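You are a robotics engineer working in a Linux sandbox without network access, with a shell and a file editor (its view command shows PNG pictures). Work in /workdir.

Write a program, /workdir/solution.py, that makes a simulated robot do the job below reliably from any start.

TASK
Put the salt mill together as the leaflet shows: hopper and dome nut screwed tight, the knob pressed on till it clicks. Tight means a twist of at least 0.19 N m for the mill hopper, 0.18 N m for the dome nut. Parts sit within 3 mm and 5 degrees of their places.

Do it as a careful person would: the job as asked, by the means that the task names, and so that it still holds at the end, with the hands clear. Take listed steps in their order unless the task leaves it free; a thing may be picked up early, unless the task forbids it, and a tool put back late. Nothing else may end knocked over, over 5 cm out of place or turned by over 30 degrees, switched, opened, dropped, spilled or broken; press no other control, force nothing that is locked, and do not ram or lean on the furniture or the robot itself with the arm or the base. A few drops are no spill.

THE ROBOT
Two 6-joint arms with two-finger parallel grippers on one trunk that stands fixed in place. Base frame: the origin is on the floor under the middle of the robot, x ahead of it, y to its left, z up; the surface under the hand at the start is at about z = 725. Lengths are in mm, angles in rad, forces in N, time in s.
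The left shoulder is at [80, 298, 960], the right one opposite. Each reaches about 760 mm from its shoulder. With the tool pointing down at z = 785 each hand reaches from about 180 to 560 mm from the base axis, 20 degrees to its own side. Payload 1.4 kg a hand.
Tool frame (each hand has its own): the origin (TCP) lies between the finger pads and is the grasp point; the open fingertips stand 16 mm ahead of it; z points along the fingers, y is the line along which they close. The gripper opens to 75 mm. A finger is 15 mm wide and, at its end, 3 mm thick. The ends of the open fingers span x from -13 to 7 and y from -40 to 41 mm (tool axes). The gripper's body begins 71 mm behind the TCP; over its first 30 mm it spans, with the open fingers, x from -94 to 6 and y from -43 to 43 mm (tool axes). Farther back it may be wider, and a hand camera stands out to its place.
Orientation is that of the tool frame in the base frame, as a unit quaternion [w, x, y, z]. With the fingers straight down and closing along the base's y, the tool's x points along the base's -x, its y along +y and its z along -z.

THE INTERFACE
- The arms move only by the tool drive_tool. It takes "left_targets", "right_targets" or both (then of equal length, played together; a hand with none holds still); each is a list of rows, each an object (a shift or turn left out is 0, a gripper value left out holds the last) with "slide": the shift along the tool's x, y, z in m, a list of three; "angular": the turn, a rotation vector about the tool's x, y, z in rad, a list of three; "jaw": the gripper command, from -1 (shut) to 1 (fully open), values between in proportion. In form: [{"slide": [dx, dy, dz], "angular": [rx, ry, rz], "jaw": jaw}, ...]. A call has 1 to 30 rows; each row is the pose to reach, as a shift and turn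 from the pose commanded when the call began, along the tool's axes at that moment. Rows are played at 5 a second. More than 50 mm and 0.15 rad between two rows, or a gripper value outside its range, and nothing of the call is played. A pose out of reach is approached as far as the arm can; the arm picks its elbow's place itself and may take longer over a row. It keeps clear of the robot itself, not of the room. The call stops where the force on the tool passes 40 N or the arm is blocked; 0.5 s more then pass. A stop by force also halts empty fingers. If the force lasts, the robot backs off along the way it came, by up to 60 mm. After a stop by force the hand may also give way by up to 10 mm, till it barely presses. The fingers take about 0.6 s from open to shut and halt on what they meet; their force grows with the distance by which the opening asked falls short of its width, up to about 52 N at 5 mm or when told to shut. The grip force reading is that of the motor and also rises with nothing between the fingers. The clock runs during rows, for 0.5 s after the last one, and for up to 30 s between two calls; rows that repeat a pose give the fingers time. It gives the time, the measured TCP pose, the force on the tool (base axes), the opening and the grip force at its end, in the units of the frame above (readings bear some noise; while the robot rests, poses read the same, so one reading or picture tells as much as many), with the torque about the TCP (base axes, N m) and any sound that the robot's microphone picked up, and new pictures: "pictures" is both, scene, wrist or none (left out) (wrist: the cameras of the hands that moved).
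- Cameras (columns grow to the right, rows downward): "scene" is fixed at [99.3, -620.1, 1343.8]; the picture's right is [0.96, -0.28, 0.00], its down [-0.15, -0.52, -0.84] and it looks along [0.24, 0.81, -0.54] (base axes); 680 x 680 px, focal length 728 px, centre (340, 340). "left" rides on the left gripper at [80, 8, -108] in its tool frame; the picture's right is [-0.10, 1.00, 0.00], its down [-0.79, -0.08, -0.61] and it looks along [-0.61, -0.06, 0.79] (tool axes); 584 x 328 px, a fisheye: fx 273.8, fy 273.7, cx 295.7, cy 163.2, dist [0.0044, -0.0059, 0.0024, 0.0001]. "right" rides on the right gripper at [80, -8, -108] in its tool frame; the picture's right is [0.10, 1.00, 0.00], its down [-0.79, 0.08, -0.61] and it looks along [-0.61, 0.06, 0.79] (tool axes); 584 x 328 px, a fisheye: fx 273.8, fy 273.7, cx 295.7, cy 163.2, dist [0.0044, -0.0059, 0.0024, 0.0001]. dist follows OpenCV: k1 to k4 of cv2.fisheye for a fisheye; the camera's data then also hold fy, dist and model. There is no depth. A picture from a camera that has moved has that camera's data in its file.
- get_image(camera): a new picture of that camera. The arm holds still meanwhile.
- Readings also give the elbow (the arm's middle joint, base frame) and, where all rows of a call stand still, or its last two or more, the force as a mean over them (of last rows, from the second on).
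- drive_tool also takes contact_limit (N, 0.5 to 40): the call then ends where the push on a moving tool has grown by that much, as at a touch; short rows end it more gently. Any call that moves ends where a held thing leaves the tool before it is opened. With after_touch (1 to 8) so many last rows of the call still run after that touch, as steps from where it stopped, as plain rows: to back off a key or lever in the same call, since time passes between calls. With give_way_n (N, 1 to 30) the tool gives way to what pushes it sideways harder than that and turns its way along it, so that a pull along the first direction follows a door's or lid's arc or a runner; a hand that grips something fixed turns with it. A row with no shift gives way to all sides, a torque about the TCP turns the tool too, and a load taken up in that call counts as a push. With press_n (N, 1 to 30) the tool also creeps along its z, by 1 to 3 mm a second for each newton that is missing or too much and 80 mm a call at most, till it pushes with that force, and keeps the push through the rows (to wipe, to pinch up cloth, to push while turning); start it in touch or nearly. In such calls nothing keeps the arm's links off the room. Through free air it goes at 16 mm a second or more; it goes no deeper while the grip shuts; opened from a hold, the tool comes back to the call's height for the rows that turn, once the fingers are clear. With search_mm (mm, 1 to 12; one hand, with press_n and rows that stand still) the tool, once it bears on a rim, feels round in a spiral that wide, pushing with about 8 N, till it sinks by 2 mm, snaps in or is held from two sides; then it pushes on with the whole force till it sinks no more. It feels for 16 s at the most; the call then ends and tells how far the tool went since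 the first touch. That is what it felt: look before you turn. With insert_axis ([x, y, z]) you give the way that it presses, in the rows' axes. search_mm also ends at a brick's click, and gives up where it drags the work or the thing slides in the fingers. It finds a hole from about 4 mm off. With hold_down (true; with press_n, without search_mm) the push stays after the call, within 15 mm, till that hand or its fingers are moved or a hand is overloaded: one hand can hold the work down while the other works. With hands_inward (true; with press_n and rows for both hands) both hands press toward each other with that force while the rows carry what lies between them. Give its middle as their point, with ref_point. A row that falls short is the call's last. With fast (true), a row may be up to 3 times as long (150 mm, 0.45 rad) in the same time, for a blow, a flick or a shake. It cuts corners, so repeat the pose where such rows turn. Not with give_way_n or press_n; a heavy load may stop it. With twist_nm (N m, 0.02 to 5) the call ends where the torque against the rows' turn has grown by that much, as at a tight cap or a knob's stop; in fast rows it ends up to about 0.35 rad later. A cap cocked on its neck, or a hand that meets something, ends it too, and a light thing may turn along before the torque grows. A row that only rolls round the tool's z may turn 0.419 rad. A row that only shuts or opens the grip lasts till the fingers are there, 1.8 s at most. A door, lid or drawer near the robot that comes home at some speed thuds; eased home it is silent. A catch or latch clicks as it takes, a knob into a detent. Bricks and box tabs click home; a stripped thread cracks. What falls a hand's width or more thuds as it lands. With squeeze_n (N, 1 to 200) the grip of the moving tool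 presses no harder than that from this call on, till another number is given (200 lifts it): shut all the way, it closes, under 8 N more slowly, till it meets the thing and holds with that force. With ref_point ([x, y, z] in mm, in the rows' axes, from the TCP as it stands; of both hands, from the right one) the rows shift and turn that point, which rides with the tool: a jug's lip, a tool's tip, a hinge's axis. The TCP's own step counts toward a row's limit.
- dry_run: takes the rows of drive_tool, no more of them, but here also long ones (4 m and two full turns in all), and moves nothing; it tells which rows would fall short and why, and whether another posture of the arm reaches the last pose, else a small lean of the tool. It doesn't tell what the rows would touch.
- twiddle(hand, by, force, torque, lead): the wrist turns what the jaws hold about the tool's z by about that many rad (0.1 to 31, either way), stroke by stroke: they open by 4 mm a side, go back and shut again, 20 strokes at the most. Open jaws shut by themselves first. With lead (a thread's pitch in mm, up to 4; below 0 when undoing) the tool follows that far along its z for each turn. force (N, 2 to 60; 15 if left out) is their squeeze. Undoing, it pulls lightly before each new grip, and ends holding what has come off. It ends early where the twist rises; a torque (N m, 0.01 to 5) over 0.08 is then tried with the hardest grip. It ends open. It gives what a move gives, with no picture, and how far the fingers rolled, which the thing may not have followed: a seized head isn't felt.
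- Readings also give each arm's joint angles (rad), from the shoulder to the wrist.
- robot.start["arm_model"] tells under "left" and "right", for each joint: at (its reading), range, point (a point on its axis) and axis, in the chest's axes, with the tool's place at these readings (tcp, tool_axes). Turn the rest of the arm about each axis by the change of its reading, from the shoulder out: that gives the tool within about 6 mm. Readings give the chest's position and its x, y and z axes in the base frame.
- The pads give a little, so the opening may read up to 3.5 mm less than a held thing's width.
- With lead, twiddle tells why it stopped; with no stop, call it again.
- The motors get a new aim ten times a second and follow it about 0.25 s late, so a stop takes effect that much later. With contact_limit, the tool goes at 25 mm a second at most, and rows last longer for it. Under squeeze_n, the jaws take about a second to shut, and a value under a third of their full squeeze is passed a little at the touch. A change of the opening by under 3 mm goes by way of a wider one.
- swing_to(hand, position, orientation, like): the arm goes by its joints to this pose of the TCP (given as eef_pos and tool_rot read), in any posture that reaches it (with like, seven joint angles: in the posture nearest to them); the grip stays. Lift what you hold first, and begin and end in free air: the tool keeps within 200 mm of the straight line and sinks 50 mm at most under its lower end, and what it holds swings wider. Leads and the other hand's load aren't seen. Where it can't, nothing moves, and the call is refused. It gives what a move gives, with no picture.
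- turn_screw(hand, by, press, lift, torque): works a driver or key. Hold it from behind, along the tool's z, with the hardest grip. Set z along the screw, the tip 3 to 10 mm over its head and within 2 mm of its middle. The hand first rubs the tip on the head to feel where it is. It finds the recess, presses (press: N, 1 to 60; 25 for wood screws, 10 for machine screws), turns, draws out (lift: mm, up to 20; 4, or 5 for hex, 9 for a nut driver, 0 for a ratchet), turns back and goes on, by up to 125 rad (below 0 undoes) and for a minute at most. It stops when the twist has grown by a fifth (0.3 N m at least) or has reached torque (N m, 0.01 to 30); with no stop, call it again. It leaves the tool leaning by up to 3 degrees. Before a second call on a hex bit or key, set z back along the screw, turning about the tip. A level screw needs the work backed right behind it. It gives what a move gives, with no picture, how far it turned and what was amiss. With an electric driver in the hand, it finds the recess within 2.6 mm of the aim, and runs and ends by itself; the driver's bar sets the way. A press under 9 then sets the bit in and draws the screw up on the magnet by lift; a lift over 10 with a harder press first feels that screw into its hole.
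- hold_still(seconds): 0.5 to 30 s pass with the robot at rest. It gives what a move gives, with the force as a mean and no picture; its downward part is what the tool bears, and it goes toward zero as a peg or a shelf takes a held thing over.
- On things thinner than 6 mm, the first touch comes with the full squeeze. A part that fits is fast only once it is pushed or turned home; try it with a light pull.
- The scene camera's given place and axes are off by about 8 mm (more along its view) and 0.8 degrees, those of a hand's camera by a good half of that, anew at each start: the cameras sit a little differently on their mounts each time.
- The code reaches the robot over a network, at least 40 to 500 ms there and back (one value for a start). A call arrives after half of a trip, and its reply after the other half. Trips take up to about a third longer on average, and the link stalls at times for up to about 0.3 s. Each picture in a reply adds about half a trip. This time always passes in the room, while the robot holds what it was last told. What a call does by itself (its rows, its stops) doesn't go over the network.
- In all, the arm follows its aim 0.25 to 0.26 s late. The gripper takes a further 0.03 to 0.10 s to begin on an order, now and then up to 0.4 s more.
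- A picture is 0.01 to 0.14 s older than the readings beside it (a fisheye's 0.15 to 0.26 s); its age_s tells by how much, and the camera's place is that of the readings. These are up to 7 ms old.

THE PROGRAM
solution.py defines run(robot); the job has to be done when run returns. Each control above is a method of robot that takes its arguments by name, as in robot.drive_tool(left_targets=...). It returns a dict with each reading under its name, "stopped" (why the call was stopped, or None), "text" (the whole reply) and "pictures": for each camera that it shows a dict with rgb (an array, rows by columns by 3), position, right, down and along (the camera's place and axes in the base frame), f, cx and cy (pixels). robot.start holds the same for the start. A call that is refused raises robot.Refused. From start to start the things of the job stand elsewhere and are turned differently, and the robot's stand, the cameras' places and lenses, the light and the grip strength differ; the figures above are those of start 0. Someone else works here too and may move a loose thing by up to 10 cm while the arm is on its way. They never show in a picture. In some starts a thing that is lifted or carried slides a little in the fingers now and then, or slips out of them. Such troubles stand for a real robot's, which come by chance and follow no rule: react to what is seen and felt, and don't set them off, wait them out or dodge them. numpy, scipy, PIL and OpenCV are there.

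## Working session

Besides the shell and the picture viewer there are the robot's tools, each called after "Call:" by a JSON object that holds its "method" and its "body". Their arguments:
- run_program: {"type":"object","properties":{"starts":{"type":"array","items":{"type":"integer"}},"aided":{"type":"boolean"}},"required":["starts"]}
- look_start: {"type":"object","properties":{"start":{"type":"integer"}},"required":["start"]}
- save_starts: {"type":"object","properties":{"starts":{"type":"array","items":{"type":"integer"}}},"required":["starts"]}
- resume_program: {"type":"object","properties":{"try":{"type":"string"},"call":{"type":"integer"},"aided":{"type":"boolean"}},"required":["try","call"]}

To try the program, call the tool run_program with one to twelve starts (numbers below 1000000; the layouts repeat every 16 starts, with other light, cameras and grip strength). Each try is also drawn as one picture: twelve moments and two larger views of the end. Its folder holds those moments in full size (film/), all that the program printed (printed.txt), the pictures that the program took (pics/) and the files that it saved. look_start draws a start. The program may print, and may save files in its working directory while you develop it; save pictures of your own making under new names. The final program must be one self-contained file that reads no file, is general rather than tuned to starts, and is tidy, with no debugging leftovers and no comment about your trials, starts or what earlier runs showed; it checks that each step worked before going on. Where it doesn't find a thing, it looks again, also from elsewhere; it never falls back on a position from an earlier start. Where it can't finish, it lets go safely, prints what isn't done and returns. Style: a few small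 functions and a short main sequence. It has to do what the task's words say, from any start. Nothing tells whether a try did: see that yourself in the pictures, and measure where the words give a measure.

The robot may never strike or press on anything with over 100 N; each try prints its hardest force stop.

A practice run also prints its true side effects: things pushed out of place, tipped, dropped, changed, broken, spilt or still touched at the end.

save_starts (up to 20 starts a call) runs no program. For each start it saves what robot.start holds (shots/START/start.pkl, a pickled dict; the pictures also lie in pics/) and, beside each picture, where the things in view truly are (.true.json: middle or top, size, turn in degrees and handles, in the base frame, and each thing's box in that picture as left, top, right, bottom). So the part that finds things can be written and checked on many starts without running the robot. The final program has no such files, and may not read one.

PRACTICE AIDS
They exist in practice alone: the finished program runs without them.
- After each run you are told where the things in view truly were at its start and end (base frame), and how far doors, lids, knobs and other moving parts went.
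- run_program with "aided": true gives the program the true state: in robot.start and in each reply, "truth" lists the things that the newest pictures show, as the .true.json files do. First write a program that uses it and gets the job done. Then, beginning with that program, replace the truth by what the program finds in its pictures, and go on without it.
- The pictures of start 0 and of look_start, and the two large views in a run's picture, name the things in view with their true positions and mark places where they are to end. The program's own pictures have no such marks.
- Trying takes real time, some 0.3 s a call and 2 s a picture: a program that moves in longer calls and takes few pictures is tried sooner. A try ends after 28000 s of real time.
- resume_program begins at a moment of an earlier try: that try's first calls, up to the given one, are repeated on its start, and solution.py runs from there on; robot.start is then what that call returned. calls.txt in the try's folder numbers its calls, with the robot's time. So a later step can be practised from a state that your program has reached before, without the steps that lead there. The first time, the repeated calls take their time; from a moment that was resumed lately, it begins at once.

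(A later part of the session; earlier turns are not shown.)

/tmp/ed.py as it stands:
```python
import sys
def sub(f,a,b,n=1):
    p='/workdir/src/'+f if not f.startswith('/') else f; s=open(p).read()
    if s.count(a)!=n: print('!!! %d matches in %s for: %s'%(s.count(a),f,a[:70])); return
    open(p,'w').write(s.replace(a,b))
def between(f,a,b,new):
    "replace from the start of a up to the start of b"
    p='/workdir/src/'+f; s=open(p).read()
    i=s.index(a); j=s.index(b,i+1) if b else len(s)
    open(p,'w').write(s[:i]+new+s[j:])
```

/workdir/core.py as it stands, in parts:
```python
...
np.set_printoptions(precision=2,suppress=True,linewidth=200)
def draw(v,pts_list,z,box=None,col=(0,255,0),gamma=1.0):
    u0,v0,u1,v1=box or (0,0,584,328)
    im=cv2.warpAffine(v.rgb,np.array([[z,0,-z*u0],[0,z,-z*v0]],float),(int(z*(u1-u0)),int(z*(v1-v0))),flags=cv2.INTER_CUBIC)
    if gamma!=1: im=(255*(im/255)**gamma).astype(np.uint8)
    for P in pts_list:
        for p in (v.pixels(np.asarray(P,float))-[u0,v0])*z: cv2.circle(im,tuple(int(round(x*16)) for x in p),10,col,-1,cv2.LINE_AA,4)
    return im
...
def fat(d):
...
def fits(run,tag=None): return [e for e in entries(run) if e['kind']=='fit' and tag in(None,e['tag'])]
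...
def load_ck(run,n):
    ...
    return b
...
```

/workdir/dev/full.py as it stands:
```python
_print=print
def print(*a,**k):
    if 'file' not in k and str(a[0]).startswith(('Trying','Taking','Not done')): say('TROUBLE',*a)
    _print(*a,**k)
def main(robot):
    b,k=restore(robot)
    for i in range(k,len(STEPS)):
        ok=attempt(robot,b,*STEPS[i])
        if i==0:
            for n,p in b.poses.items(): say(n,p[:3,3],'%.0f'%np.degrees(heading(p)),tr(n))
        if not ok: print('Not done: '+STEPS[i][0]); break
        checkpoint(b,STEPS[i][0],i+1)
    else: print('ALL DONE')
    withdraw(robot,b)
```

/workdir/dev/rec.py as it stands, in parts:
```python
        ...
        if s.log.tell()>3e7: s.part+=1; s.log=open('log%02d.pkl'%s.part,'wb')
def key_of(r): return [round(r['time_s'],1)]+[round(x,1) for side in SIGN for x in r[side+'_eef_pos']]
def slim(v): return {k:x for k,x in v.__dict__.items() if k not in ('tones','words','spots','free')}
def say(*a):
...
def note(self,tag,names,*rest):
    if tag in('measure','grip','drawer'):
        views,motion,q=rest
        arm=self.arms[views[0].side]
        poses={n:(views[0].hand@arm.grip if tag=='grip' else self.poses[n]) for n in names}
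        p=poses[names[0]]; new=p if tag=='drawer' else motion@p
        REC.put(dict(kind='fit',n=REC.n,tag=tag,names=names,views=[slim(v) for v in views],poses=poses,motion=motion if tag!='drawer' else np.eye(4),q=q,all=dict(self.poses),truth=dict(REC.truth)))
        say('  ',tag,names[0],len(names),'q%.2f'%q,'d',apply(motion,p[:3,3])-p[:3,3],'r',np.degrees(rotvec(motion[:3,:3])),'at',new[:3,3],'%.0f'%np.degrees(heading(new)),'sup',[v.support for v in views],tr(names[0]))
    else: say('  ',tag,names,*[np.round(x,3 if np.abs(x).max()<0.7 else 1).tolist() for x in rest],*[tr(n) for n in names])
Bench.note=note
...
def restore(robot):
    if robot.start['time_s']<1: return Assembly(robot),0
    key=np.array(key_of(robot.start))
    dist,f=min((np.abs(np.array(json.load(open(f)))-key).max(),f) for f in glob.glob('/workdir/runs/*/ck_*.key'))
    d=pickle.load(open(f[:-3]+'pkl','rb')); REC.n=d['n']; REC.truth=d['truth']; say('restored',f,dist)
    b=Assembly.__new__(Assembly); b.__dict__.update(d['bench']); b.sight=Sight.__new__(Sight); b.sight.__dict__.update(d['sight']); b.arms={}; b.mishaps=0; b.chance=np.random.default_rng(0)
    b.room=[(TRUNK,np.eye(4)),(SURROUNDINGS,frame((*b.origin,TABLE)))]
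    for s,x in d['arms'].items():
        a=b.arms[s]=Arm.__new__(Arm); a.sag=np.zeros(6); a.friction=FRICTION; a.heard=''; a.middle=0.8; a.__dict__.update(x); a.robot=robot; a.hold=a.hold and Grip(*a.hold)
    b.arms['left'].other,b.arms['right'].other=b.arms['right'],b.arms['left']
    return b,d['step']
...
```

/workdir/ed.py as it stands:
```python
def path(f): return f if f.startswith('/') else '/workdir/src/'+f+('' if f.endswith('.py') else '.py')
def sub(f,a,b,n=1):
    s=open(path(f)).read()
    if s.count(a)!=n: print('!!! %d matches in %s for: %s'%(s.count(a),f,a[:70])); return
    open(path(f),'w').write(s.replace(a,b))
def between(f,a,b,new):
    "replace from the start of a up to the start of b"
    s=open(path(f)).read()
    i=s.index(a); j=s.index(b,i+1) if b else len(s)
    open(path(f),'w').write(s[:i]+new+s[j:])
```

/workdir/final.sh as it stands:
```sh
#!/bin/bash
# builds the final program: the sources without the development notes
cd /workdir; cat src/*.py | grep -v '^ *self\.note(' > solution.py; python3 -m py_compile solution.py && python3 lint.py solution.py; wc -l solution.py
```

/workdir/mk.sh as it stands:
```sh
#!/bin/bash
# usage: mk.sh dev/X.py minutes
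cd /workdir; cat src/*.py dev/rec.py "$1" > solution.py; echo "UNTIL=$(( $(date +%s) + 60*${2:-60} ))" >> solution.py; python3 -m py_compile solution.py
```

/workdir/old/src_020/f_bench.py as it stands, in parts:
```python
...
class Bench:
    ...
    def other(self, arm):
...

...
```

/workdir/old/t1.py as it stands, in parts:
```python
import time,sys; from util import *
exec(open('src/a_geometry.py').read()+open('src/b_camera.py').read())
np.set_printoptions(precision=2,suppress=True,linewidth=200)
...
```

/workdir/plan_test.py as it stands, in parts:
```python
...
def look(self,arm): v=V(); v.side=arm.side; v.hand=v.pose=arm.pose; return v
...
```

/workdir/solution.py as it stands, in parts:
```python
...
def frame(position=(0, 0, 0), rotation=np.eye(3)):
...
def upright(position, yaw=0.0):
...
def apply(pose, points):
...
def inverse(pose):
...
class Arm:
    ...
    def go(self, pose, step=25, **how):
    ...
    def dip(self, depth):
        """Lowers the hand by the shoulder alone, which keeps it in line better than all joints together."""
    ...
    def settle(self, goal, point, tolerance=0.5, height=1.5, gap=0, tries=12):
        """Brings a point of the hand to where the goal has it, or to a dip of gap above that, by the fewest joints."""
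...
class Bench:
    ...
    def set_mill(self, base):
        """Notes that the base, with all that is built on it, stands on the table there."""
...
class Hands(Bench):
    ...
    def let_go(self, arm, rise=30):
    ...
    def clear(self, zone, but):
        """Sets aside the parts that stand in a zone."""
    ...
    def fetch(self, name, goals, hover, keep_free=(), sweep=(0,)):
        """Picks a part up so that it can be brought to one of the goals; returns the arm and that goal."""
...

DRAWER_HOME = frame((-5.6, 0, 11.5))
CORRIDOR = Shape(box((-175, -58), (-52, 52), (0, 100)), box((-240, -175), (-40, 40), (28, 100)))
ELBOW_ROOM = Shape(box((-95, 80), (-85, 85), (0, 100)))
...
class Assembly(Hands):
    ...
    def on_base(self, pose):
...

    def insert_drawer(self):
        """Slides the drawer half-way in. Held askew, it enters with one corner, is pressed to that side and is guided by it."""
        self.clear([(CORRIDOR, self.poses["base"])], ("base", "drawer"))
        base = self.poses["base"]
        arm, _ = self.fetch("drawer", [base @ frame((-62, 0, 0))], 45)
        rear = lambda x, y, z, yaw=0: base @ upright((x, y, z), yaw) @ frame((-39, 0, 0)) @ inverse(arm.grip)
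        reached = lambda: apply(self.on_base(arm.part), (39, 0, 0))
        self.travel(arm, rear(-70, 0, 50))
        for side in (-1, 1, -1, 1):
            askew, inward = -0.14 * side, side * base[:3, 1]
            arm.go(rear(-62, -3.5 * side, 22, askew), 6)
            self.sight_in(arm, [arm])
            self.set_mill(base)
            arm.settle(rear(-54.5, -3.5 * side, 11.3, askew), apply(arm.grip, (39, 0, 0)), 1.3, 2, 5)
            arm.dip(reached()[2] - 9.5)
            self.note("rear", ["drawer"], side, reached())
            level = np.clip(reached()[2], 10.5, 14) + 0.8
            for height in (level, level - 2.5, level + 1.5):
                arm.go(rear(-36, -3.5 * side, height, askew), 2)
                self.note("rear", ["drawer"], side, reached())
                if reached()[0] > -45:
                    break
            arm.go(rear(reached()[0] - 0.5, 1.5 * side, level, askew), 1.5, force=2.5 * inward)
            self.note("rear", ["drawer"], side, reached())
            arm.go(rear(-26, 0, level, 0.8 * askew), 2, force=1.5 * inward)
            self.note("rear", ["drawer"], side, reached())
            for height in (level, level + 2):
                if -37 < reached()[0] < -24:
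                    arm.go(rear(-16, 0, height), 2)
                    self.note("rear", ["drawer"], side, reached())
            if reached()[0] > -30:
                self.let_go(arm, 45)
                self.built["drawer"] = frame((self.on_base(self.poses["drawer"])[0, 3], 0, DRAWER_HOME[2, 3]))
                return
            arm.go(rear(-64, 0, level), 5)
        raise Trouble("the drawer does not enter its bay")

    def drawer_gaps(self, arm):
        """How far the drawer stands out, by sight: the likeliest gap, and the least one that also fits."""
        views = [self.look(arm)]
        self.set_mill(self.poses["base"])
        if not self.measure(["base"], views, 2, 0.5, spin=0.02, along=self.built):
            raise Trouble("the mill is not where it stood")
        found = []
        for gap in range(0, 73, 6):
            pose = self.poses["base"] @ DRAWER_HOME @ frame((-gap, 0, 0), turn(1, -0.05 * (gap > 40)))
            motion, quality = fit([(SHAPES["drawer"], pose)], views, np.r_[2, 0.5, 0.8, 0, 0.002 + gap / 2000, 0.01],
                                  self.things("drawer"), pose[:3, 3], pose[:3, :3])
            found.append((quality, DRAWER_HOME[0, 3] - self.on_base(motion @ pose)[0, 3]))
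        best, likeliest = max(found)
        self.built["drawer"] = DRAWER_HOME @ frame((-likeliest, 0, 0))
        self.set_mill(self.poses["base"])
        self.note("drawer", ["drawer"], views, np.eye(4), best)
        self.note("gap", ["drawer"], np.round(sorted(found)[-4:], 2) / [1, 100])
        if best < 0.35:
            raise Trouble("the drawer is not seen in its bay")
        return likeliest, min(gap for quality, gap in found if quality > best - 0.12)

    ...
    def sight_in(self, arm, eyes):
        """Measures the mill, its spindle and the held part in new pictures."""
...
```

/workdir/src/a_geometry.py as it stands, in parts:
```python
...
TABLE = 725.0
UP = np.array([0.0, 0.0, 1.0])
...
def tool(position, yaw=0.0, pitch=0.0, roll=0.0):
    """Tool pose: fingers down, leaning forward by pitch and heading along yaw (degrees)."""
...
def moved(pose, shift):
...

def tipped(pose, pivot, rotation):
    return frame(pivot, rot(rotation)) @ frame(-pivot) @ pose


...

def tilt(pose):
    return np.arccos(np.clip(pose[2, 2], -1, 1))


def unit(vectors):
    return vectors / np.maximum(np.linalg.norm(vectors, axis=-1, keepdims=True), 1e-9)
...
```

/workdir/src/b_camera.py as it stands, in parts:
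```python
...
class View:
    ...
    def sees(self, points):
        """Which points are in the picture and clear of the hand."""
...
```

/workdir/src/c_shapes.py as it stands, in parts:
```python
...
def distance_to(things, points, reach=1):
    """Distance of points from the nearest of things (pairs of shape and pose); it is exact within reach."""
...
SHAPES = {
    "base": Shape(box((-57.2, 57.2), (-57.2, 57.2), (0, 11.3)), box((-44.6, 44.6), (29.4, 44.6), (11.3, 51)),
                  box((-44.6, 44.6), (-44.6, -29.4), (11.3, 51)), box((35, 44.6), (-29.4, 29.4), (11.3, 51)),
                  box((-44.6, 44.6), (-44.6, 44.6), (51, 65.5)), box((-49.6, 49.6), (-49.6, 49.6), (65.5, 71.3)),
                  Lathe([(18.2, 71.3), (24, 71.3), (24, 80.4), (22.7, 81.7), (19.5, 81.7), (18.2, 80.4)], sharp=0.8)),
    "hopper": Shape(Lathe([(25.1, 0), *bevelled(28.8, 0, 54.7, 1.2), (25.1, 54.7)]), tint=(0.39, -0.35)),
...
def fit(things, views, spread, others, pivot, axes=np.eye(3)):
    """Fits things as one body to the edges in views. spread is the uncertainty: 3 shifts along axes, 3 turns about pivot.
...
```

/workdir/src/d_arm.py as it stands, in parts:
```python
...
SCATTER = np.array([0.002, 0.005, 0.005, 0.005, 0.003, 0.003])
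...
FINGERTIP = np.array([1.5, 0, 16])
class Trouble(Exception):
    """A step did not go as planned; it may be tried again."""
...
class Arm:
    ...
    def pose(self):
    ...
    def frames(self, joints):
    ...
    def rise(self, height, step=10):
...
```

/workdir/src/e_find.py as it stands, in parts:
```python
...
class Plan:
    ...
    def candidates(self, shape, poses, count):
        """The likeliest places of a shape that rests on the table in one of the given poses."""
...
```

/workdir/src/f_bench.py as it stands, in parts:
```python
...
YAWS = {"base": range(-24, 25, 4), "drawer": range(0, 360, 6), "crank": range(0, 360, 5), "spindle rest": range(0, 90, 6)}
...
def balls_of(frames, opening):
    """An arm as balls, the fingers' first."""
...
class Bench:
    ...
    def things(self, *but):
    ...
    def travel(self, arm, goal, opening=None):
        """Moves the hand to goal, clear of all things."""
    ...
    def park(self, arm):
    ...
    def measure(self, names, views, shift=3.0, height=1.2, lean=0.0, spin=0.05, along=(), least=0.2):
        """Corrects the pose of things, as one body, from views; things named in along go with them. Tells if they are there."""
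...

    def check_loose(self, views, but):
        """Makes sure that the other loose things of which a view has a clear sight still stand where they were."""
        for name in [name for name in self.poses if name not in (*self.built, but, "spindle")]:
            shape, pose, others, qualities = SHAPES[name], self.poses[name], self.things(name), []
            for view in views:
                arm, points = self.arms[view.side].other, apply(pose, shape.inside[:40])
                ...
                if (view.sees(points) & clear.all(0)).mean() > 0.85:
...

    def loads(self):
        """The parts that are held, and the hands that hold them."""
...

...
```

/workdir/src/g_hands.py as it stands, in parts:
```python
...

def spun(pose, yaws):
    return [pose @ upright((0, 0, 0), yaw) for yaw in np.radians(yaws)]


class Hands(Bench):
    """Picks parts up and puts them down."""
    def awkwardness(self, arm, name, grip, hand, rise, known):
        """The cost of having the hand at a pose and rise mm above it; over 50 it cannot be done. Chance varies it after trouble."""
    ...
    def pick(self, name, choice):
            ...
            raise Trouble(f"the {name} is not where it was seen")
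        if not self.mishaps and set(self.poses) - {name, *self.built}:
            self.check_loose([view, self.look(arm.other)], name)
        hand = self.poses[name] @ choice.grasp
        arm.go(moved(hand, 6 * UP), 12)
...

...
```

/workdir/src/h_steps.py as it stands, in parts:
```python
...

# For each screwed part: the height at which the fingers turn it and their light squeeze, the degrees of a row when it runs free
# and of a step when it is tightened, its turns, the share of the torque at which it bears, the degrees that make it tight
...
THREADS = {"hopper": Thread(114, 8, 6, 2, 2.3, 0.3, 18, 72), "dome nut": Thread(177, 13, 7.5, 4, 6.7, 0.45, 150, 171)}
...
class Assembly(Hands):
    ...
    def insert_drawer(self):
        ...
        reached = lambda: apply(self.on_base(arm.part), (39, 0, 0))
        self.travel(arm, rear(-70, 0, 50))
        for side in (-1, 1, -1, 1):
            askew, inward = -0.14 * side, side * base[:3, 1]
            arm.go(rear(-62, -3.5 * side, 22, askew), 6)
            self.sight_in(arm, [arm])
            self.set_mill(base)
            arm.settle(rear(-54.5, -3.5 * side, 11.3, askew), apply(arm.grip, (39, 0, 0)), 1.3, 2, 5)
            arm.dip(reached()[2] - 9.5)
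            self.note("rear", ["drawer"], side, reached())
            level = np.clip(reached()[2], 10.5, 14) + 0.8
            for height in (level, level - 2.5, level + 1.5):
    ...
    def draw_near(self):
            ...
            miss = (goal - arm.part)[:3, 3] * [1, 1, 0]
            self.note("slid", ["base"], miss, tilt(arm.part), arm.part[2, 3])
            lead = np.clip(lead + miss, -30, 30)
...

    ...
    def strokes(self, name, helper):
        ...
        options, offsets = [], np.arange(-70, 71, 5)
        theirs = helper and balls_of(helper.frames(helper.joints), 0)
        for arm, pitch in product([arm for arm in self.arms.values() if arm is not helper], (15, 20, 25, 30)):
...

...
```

```bash
cd /workdir; cat > e1.py <<'E'
from ed import *
sub('h_steps','''        self.travel(arm, rear(-70, 0, 50))
''','''
        def check_under(height):
            if reached()[2] > height:
                arm.rise(30)
                raise Trouble("something is in the drawer's way")

        self.travel(arm, rear(-70, 0, 50))
''')
sub('h_steps','''22, askew), 6)
''','''22, askew), 6)
            self.note("before", ["drawer"], side, reached())
            check_under(35)
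''')
sub('h_steps','''            level = np.clip(reached()[2], 10.5, 14)''','''            check_under(19)
            level = np.clip(reached()[2], 10.5, 14)''')
sub('a_geometry','''def tilt(pose):
    return np.arccos(np.clip(pose[2, 2], -1, 1))


''','')
sub('/workdir/dev/rec.py','def key_of(r)','''def tilt(pose): return np.arccos(np.clip(pose[2, 2], -1, 1))
def key_of(r)''')
sub('/workdir/dev/rec.py',"a.middle=0.8;","a.middle=0.8; a.aim_known=True;")
sub('/workdir/core.py','def draw(v,','''def tilt(pose): return np.arccos(np.clip(pose[2, 2], -1, 1))
def draw(v,''')
E
./py e1.py; sed -i "s/grep -v '^ \*self\\\\.note('/grep -v -e '^ *self\\\\.note(' -e 'view\\\\.support'/" final.sh; cat final.sh; ./final.sh; sed -n 38,70p plan_test.py | cut -c1-220
```

```text
#!/bin/bash
# builds the final program: the sources without the development notes
cd /workdir; cat src/*.py | grep -v -e '^ *self\.note(' -e 'view\.support' > solution.py; python3 -m py_compile solution.py && python3 lint.py solution.py; wc -l solution.py
undefined []
unused []
unused attrs set()
edges unused locals {'eye'}
insert_drawer long 39
screw long 30
long lines [513, 761, 1036, 1065, 1168, 1273, 1347, 1645]
False False
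1863 solution.py
def look(self,arm): v=V(); v.side=arm.side; v.hand=v.pose=arm.pose; return v
_pick,_strokes,_aside,_watch,_read=Hands.pick,Assembly.strokes,Hands.set_aside,Assembly.watch,Arm.read
def pick(self,name,c):
    if c.arm: WIDTH[0]=c.grip.width-1; LOG.append('%s:%s%.0f'%(name[:4],c.arm.side[0],c.cost))
    return _pick(self,name,c)
def strokes(self,name,h):
    WIDTH[0]=GRIPS[name].width-1; r=_strokes(self,name,h); LOG.append('arc%.0f'%(r[2]-r[3])); return r
def aside(self,name,*a,**k): LOG.append('ASIDE'); return _aside(self,name,*a,**k)
def watch(self,*a):
    r=_watch(self,*a)
    if not r: LOG.append('NOWATCH')
    return r
def twist(self): CNT[0]+=1; return 0.2 if CNT[0]%10<8 else 1.2
def read(self,reply):
    _read(self,reply)
    if self.held=='knob' and self.pose[2,3]<915: self.heard+='snap'
Hands.pick,Assembly.strokes,Hands.set_aside,Assembly.watch,Arm.twist,Arm.read=pick,strokes,aside,watch,twist,read
Bench.look=look; Bench.measure=lambda *a,**k:True; Bench.measure_grip=lambda *a,**k:True; G['fit']=lambda *a,**k:(np.eye(4),0.5); Bench.note=lambda *a:None
Bench.search=lambda self:self.set_mill(self.poses['base'])
Assembly.drawer_gaps=lambda self,arm:(0,0)
_way=Bench.way_to; CARRY=[]
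def way(self,arm,*a):
    w=_way(self,arm,*a)
    if w and arm.held:
        f=(np.array(w)@arm.grip)[:,:3,3]; CARRY.append('%s z%.0f e%.0f'%(arm.held[:4],f[:,2].max()-TABLE,f[:,0].min()-self.origin[0]+232))
    return w
Bench.way_to=way
def test(s,seed=None,upto=99):
    LOG.clear(); robot=Fake(); b=Assembly(robot); b.poses=layout(s); b.origin=b.poses['base'][:2,3].copy(); b.room.append((SURROUNDINGS,frame((*b.origin,TABLE)))); t=time.time()
    miss=[n for n in NAMES if n not in b.poses]
    if seed is not None:
        rng=np.random.default_rng(seed); b.poses={n:moved(p,np.r_[rng.normal(size=2)*[5,5],0]*0+np.r_[np.random.default_rng(seed).normal(size=2)*8,0]) for n,p in b.poses.items()}; b.origin=b.poses['base'][:2,3].copy(); b
    for label,step in STEPS[1:upto]:
```

```bash
cd /workdir; cat > e1.py <<'E'
from ed import *
between('h_steps','    def insert_drawer(self):','    def drawer_gaps','''    def insert_drawer(self):
        """Slides the drawer half-way in, trying one side of the bay and then the other."""
        self.clear([(CORRIDOR, self.poses["base"])], ("base", "drawer"))
        base = self.poses["base"]
        arm, _ = self.fetch("drawer", [base @ frame((-62, 0, 0))], 45)
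        rear = lambda x, y, z, yaw=0: base @ upright((x, y, z), yaw) @ frame(-DRAWER_REAR) @ inverse(arm.grip)
        self.travel(arm, rear(-70, 0, 50))
        for side in (-1, 1, -1, 1):
            arm.go(rear(-62, -3.5 * side, 22, ASKEW * side), 6)
            self.check_down(arm, 35)
            self.sight_in(arm, [arm])
            self.set_mill(base)
            arm.settle(rear(-54.5, -3.5 * side, 11.3, ASKEW * side), apply(arm.grip, DRAWER_REAR), 1.3, 2, 5)
            arm.dip(self.drawer_rear(arm)[2] - 9.5)
            self.check_down(arm, 19)
            if self.enter_bay(arm, rear, side):
                self.let_go(arm, 45)
                self.built["drawer"] = frame((self.on_base(self.poses["drawer"])[0, 3], 0, DRAWER_HOME[2, 3]))
                return
        raise Trouble("the drawer does not enter its bay")

    def drawer_rear(self, arm):
        return apply(self.on_base(arm.part), DRAWER_REAR)

    def check_down(self, arm, height):
        self.note("down", ["drawer"], self.drawer_rear(arm))
        if self.drawer_rear(arm)[2] > height:
            arm.rise(30)
            raise Trouble("something is in the drawer's way")

    def enter_bay(self, arm, rear, side):
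        """Held askew, the drawer enters with one corner, is pressed to that side and is guided by it. Tells if it went in."""
        askew, inward, depth = ASKEW * side, side * self.poses["base"][:3, 1], lambda: self.drawer_rear(arm)[0]
        level = np.clip(self.drawer_rear(arm)[2], 10.5, 14) + 0.8
        for height in (level, level - 2.5, level + 1.5):
            arm.go(rear(-36, -3.5 * side, height, askew), 2)
            self.note("rear", ["drawer"], side, self.drawer_rear(arm))
            if depth() > -45:
                break
        arm.go(rear(depth() - 0.5, 1.5 * side, level, askew), 1.5, force=2.5 * inward)
        self.note("rear", ["drawer"], side, self.drawer_rear(arm))
        arm.go(rear(-26, 0, level, 0.8 * askew), 2, force=1.5 * inward)
        self.note("rear", ["drawer"], side, self.drawer_rear(arm))
        for height in (level, level + 2):
            if -37 < depth() < -24:
                arm.go(rear(-16, 0, height), 2)
                self.note("rear", ["drawer"], side, self.drawer_rear(arm))
        if depth() > -30:
            return True
        arm.go(rear(-64, 0, level), 5)
        return False

''')
sub('h_steps','''DRAWER_HOME = frame((-5.6, 0, 11.5))
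''','''DRAWER_HOME, DRAWER_REAR, ASKEW = frame((-5.6, 0, 11.5)), np.array([39.0, 0, 0]), -0.14
''')
E
./py e1.py; ./final.sh >/dev/null; awk 'length>140{print FILENAME": "$0}' src/*.py | grep -v "self.note"; awk 'length>130' solution.py | wc -l;  awk 'length>120' solution.py | wc -l
```

```text
src/c_shapes.py:     "spindle": Shape(Lathe([(0, 0), (2.5, 0), (2.5, 10), (11.5, 10), (6, 26), (6, 87.5), (4.4, 87.5), (4.4, 108.5), (2.9, 108.8), (2.9, 120.6), (0, 120.6)])),
src/d_arm.py:             change = min(changes, key=lambda change: ((miss - slopes @ change) ** 2).sum() + 0.1 * ((slopes * SCATTER * (change != 0)) ** 2).sum())
src/f_bench.py:             candidates = [(score, pose) for score, pose in plan.candidates(shape, [upright((0, 0, 0), yaw) for yaw in np.radians(YAWS.get(name, [0]))], 24)
src/f_bench.py:                 clear = (distance_to(others, lines) > 0) & (np.linalg.norm(lines[:, :, None] - balls[:, :3], axis=3) > balls[:, 3] + 15).all(2)
src/g_hands.py:         room_at = lambda points: np.minimum(distance_to(things, points, 150), np.minimum(points[:, :2] - low, high - points[:, :2]).min(1) + 12)
src/g_hands.py:         return min(goals, key=lambda goal: self.awkwardness(arm, arm.held, arm.hold, moved(goal, 14 * UP) @ inverse(arm.grip), hover - 14, {}))
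src/h_steps.py:         for away, bearing, rise, aside, pitch in product((185, 215, 250, 290), range(-110, 111, 15), (0.2, 0.45), (-42, -28, 28, 42), (15, 32, 50)):
src/h_steps.py:             hand = lambda yaw, rise=0, pitch=pitch: (tool(apply(self.poses["base"], (THREADS[name].height + rise) * UP), yaw, pitch + rise / 5)
27
86
```

```bash
cd /workdir; cat > e1.py <<'E'
from ed import *
sub('c_shapes','(6, 87.5), (4.4, 87.5), (4.4, 108.5),','(6, 87.5), (4.4, 87.5),\n                            (4.4, 108.5),')
sub('d_arm','''            change = min(changes, key=lambda change: ((miss - slopes @ change) ** 2).sum() + 0.1 * ((slopes * SCATTER * (change != 0)) ** 2).sum())
            before = self.q
''','''            cost = lambda change: ((miss - slopes @ change) ** 2).sum() + 0.1 * ((slopes * SCATTER * (change != 0)) ** 2).sum()
            change, before = min(changes, key=cost), self.q
''')
sub('f_bench','''            candidates = [(score, pose) for score, pose in plan.candidates(shape, [upright((0, 0, 0), yaw) for yaw in np.radians(YAWS.get(name, [0]))], 24)
''','''            candidates = [(score, pose) for score, pose in plan.candidates(shape, spun(np.eye(4), YAWS.get(name, [0])), 24)
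''')
sub('g_hands','''def spun(pose, yaws):
    return [pose @ upright((0, 0, 0), yaw) for yaw in np.radians(yaws)]


''','')
sub('a_geometry','''def tipped(''','''def spun(pose, yaws):
    return [pose @ upright((0, 0, 0), yaw) for yaw in np.radians(yaws)]


def tipped(''')
between('f_bench','    def check_loose(','    def loads(','''    def in_clear_sight(self, view, name):
        """Tells if a view shows a thing with neither other things nor the other arm before it."""
        arm, points = self.arms[view.side].other, apply(self.poses[name], SHAPES[name].inside[:40])
        balls, lines = balls_of(arm.frames(arm.joints), arm.opening), np.linspace(view.pose[:3, 3], points, 50)
        clear = (np.linalg.norm(lines[:, :, None] - balls[:, :3], axis=3) > balls[:, 3] + 15).all(2)
        clear &= distance_to(self.things(name), lines) > 0
        return (view.sees(points) & clear.all(0)).mean() > 0.85

    def check_loose(self, views, names):
        """Makes sure that those of the named things that the views show still stand where they were."""
        for name in names:
            pose, spread = self.poses[name], np.r_[2, 2, 1, 0, 0, 0.03 * (name in YAWS)]
            qualities = [fit([(SHAPES[name], pose)], [view], spread, self.things(name), pose[:3, 3])[1]
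                         for view in views if self.in_clear_sight(view, name)]
            self.note("check", [name], qualities or [-1])
            if max(qualities, default=1) < 0.38:
                raise Trouble(f"the {name} is not where it was seen")

''')
sub('g_hands','''        if not self.mishaps and set(self.poses) - {name, *self.built}:
            self.check_loose([view, self.look(arm.other)], name)
''','''        others = [other for other in self.poses if other not in (name, "spindle", *self.built)]
        if others and not self.mishaps:
            self.check_loose([view, self.look(arm.other)], others)
''')
sub('g_hands','''        room_at = lambda points: np.minimum(distance_to(things, points, 150), np.minimum(points[:, :2] - low, high - points[:, :2]).min(1) + 12)
''','''        to_edge = lambda points: np.minimum(points[:, :2] - low, high - points[:, :2]).min(1)
        room_at = lambda points: np.minimum(distance_to(things, points, 150), to_edge(points) + 12)
''')
sub('g_hands','''        return min(goals, key=lambda goal: self.awkwardness(arm, arm.held, arm.hold, moved(goal, 14 * UP) @ inverse(arm.grip), hover - 14, {}))
''','''        hand = lambda goal: moved(goal, 14 * UP) @ inverse(arm.grip)
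        return min(goals, key=lambda goal: self.awkwardness(arm, arm.held, arm.hold, hand(goal), hover - 14, {}))
''')
sub('h_steps','''in product((185, 215, 250, 290), range(-110, 111, 15), (0.2, 0.45), (-42, -28, 28, 42), (15, 32, 50)):''','''in VIEWPOINTS:''')
sub('h_steps','''# For each screwed part''','''# Places for the camera that looks on: its distance, bearing and slope to the work, and its hand's heading and pitch.
VIEWPOINTS = list(product((185, 215, 250, 290), range(-110, 111, 15), (0.2, 0.45), (-42, -28, 28, 42), (15, 32, 50)))

# For each screwed part''')
sub('h_steps','''            hand = lambda yaw, rise=0, pitch=pitch: (tool(apply(self.poses["base"], (THREADS[name].height + rise) * UP), yaw, pitch + rise / 5)
                                                     @ frame(-FINGERTIP))
''','''            hand = lambda yaw, rise=0, pitch=pitch: tool(on_axis(rise), yaw, pitch + rise / 5) @ frame(-FINGERTIP)
''')
sub('h_steps','''        theirs = helper and balls_of(''','''        on_axis = lambda rise: apply(self.poses["base"], (THREADS[name].height + rise) * UP)
        theirs = helper and balls_of(''')
between('g_hands','    def pick(self','        hand = self.poses[name] @ choice.grasp','''    def approach(self, name, choice):
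        """Brings the hand over a part, and makes sure by sight that neither it nor another thing has been moved."""
        arm, grip = choice.arm, choice.grip
        if arm is None:
            raise Trouble(f"the {name} is out of reach")
        self.park(arm.other)
        if self.poses[name][2, 3] < TABLE + 12:
            self.poses[name][2, 3] = TABLE + 6 * (name == "spindle")
        self.travel(arm, moved(self.poses[name] @ choice.grasp, grip.lift * UP), grip.opening)
        view = self.look(arm)
        if not self.measure([name], [view], height=0.4, least=0.28):
            if name not in self.built:
                del self.poses[name]
            raise Trouble(f"the {name} is not where it was seen")
        others = [other for other in self.poses if other not in (name, "spindle", *self.built)]
        if others and not self.mishaps:
            self.check_loose([view, self.look(arm.other)], others)

    def pick(self, name, choice):
        """Grips a part and sees how it lies in the hand."""
        self.approach(name, choice)
        arm, grip = choice.arm, choice.grip
''')
sub('/workdir/plan_test.py','Bench.search=lambda','Bench.check_loose=lambda *a:None\nBench.search=lambda')
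sub('/workdir/dev/rec.py',"    else: say('  ',tag,names","    elif tag=='check': say('   check',names[0],np.round(rest[0],2).tolist())\n    else: say('  ',tag,names")
E
./py e1.py; ./final.sh; cat > t.py <<'E'
from core import *
run='027_start80'; b=load_ck(run,51); b.arms['left'].other,b.arms['right'].other=b.arms['right'],b.arms['left']; b.note=lambda *a:print(a)
e=[e for e in fits(run,'measure') if e['n']==67][0]; b.poses=e['all']; t=time.time()
try: b.check_loose([fat(e['views'][0])],[n for n in b.poses if n not in('base','drawer','spindle')][::-1])
except Trouble as x: print(x)
print(time.time()-t)
E
./py t.py; time ./py plan_test.py "range(16)" | cut -c1-260
```

```text
undefined []
unused []
unused attrs set()
edges unused locals {'eye'}
screw long 30
long lines []
False False
1886 solution.py
('check', ['dome nut'], [-1])
('check', ['knob'], [-1])
('check', ['spindle rest'], [-1])
('check', ['crank'], [-1])
('check', ['collar'], [-1])
('check', ['burr ring'], [-1])
('check', ['lid'], [-1])
('check', ['hopper'], [np.float64(0.12734463276836158)])
the hopper is not where it was seen
0.0665287971496582Traceback (most recent call last):
  File "/workdir/plan_test.py", line 76, in <module>
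    for s in eval(sys.argv[1]): test(s,*map(eval,sys.argv[2:]))
                                ~~~~^^^^^^^^^^^^^^^^^^^^^^^^^^^
  File "/workdir/plan_test.py", line 72, in test
    if not attempt(robot,b,label,step): LOG.append('FAILED '+label); break
           ~~~~~~~^^^^^^^^^^^^^^^^^^^^
  File "src", line 1895, in attempt
  File "src", line 1535, in draw_near
NameError: name 'tilt' is not defined

real	0m3.619s
user	0m3.760s
sys	0m0.028s
```

```bash
cd /workdir; sed -i 's/miss, tilt(arm.part), arm.part\[2, 3\])/miss, np.hypot(*arm.part[:2, 2]), arm.part[2, 3])/' src/h_steps.py; (./py plan_test.py "range(8)" > v/p1.txt 2>&1 &  ./py plan_test.py "range(8,16)" > v/p2.txt 2>&1; wait); cat v/p1.txt v/p2.txt | cut -c1-230; ./mk.sh dev/full.py 110; df -h /workdir | tail -1; du -sh runs
```

```text
0  ASIDE dome:l0 draw:l3 ASIDE cran:r1 ASIDE dome:l0 base:r0 burr:l0 spin:l0 hopp:l0 arc140 lid:r0 coll:l0 cran:l3 dome:l0 arc140 knob:r2 | 268 calls 702s cpu 14
1  ASIDE knob:r0 ASIDE draw:l2 draw:r1 ASIDE burr:l2 ASIDE lid:r0 base:r0 burr:l0 spin:l0 hopp:l1 arc140 lid:r0 coll:r1 ASIDE cran:r1 cran:r2 dome:l0 arc140 knob:r0 | 291 calls 753s cpu 16
2  ASIDE hopp:l0 draw:l1 ASIDE coll:r0 base:l2 burr:l0 spin:l0 hopp:l0 arc140 lid:r1 coll:r0 cran:r1 dome:l0 arc140 knob:r0 | 251 calls 642s cpu 12
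3  draw:l4 base:l0 burr:l0 spin:l0 hopp:l0 arc140 lid:l0 coll:r1 cran:r1 dome:l0 arc140 knob:r0 | 228 calls 586s cpu 11
4  ASIDE lid:r0 ASIDE coll:l1 draw:l1 ASIDE cran:l2 ASIDE knob:l0 ASIDE lid:r0 base:l0 burr:l1 spin:l0 hopp:l3 arc140 lid:l0 coll:l0 cran:l0 dome:l0 arc140 knob:r1 | 281 calls 730s cpu 15
5  ASIDE draw:l1 draw:r1 ASIDE knob:r0 base:l0 burr:l1 spin:l0 hopp:l3 arc140 lid:r0 coll:r1 cran:r1 dome:l0 arc140 knob:r0 | 253 calls 656s cpu 14
6  ASIDE hopp:r0 ASIDE cran:l0 ASIDE draw:l2 draw:r1 ASIDE burr:l4 base:l2 burr:l0 spin:l0 hopp:r0 arc140 lid:r0 coll:r0 cran:l0 dome:r0 arc140 knob:r1 | 275 calls 719s cpu 15
7  ASIDE cran:r0 draw:l1 base:l0 burr:l0 spin:l0 hopp:l2 arc140 lid:l1 coll:l0 cran:r1 dome:l0 arc140 knob:r0 | 240 calls 624s cpu 14
8  ASIDE knob:l0 draw:l1 ASIDE burr:l3 base:l0 burr:l0 spin:l0 hopp:l2 arc140 lid:l0 coll:r0 cran:r1 dome:r1 arc140 knob:r1 | 248 calls 632s cpu 12
9  ASIDE draw:r1 draw:l1 ASIDE lid:l0 ASIDE dome:l0 base:l0 burr:l1 spin:l0 hopp:l0 arc140 lid:l0 coll:r8 cran:l1 dome:l0 arc140 knob:r0 | 265 calls 696s cpu 14
10  ASIDE draw:l1 draw:r1 ASIDE lid:l0 ASIDE coll:r0 base:l0 burr:l0 spin:l1 hopp:l2 arc140 lid:l0 coll:r0 cran:r3 dome:l0 arc140 knob:r0 | 263 calls 681s cpu 14
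11  ASIDE knob:l0 draw:l1 ASIDE burr:l2 base:l0 burr:r0 spin:l0 hopp:l0 arc140 lid:r0 coll:r2 cran:r1 dome:l0 arc140 knob:r1 | 258 calls 675s cpu 13
12  ASIDE hopp:r0 ASIDE knob:l0 draw:l1 base:l0 burr:l3 spin:l0 hopp:r0 arc140 lid:r0 coll:r0 cran:r2 dome:r3 arc140 knob:l1 | 255 calls 658s cpu 13
13  ASIDE lid:r0 ASIDE draw:r2 draw:r2 ASIDE cran:l7 base:r0 burr:l1 spin:l0 hopp:l3 arc140 lid:r0 coll:r0 cran:l0 dome:l0 arc140 knob:l1 | 268 calls 709s cpu 15
14  ASIDE knob:l0 draw:l1 base:l0 burr:l1 spin:l0 hopp:l3 arc140 lid:r1 coll:r0 cran:r1 dome:l0 arc140 knob:l0 | 240 calls 629s cpu 13
15  ASIDE cran:r2 ASIDE draw:r2 draw:l1 base:r0 burr:l5 spin:l0 hopp:l0 arc140 lid:r0 coll:r0 ASIDE cran:r4 cran:r1 dome:l0 arc140 knob:r0 | 273 calls 717s cpu 16
/dev/vda        252G  5.1G   77G   7% /
3.6G	runs
```

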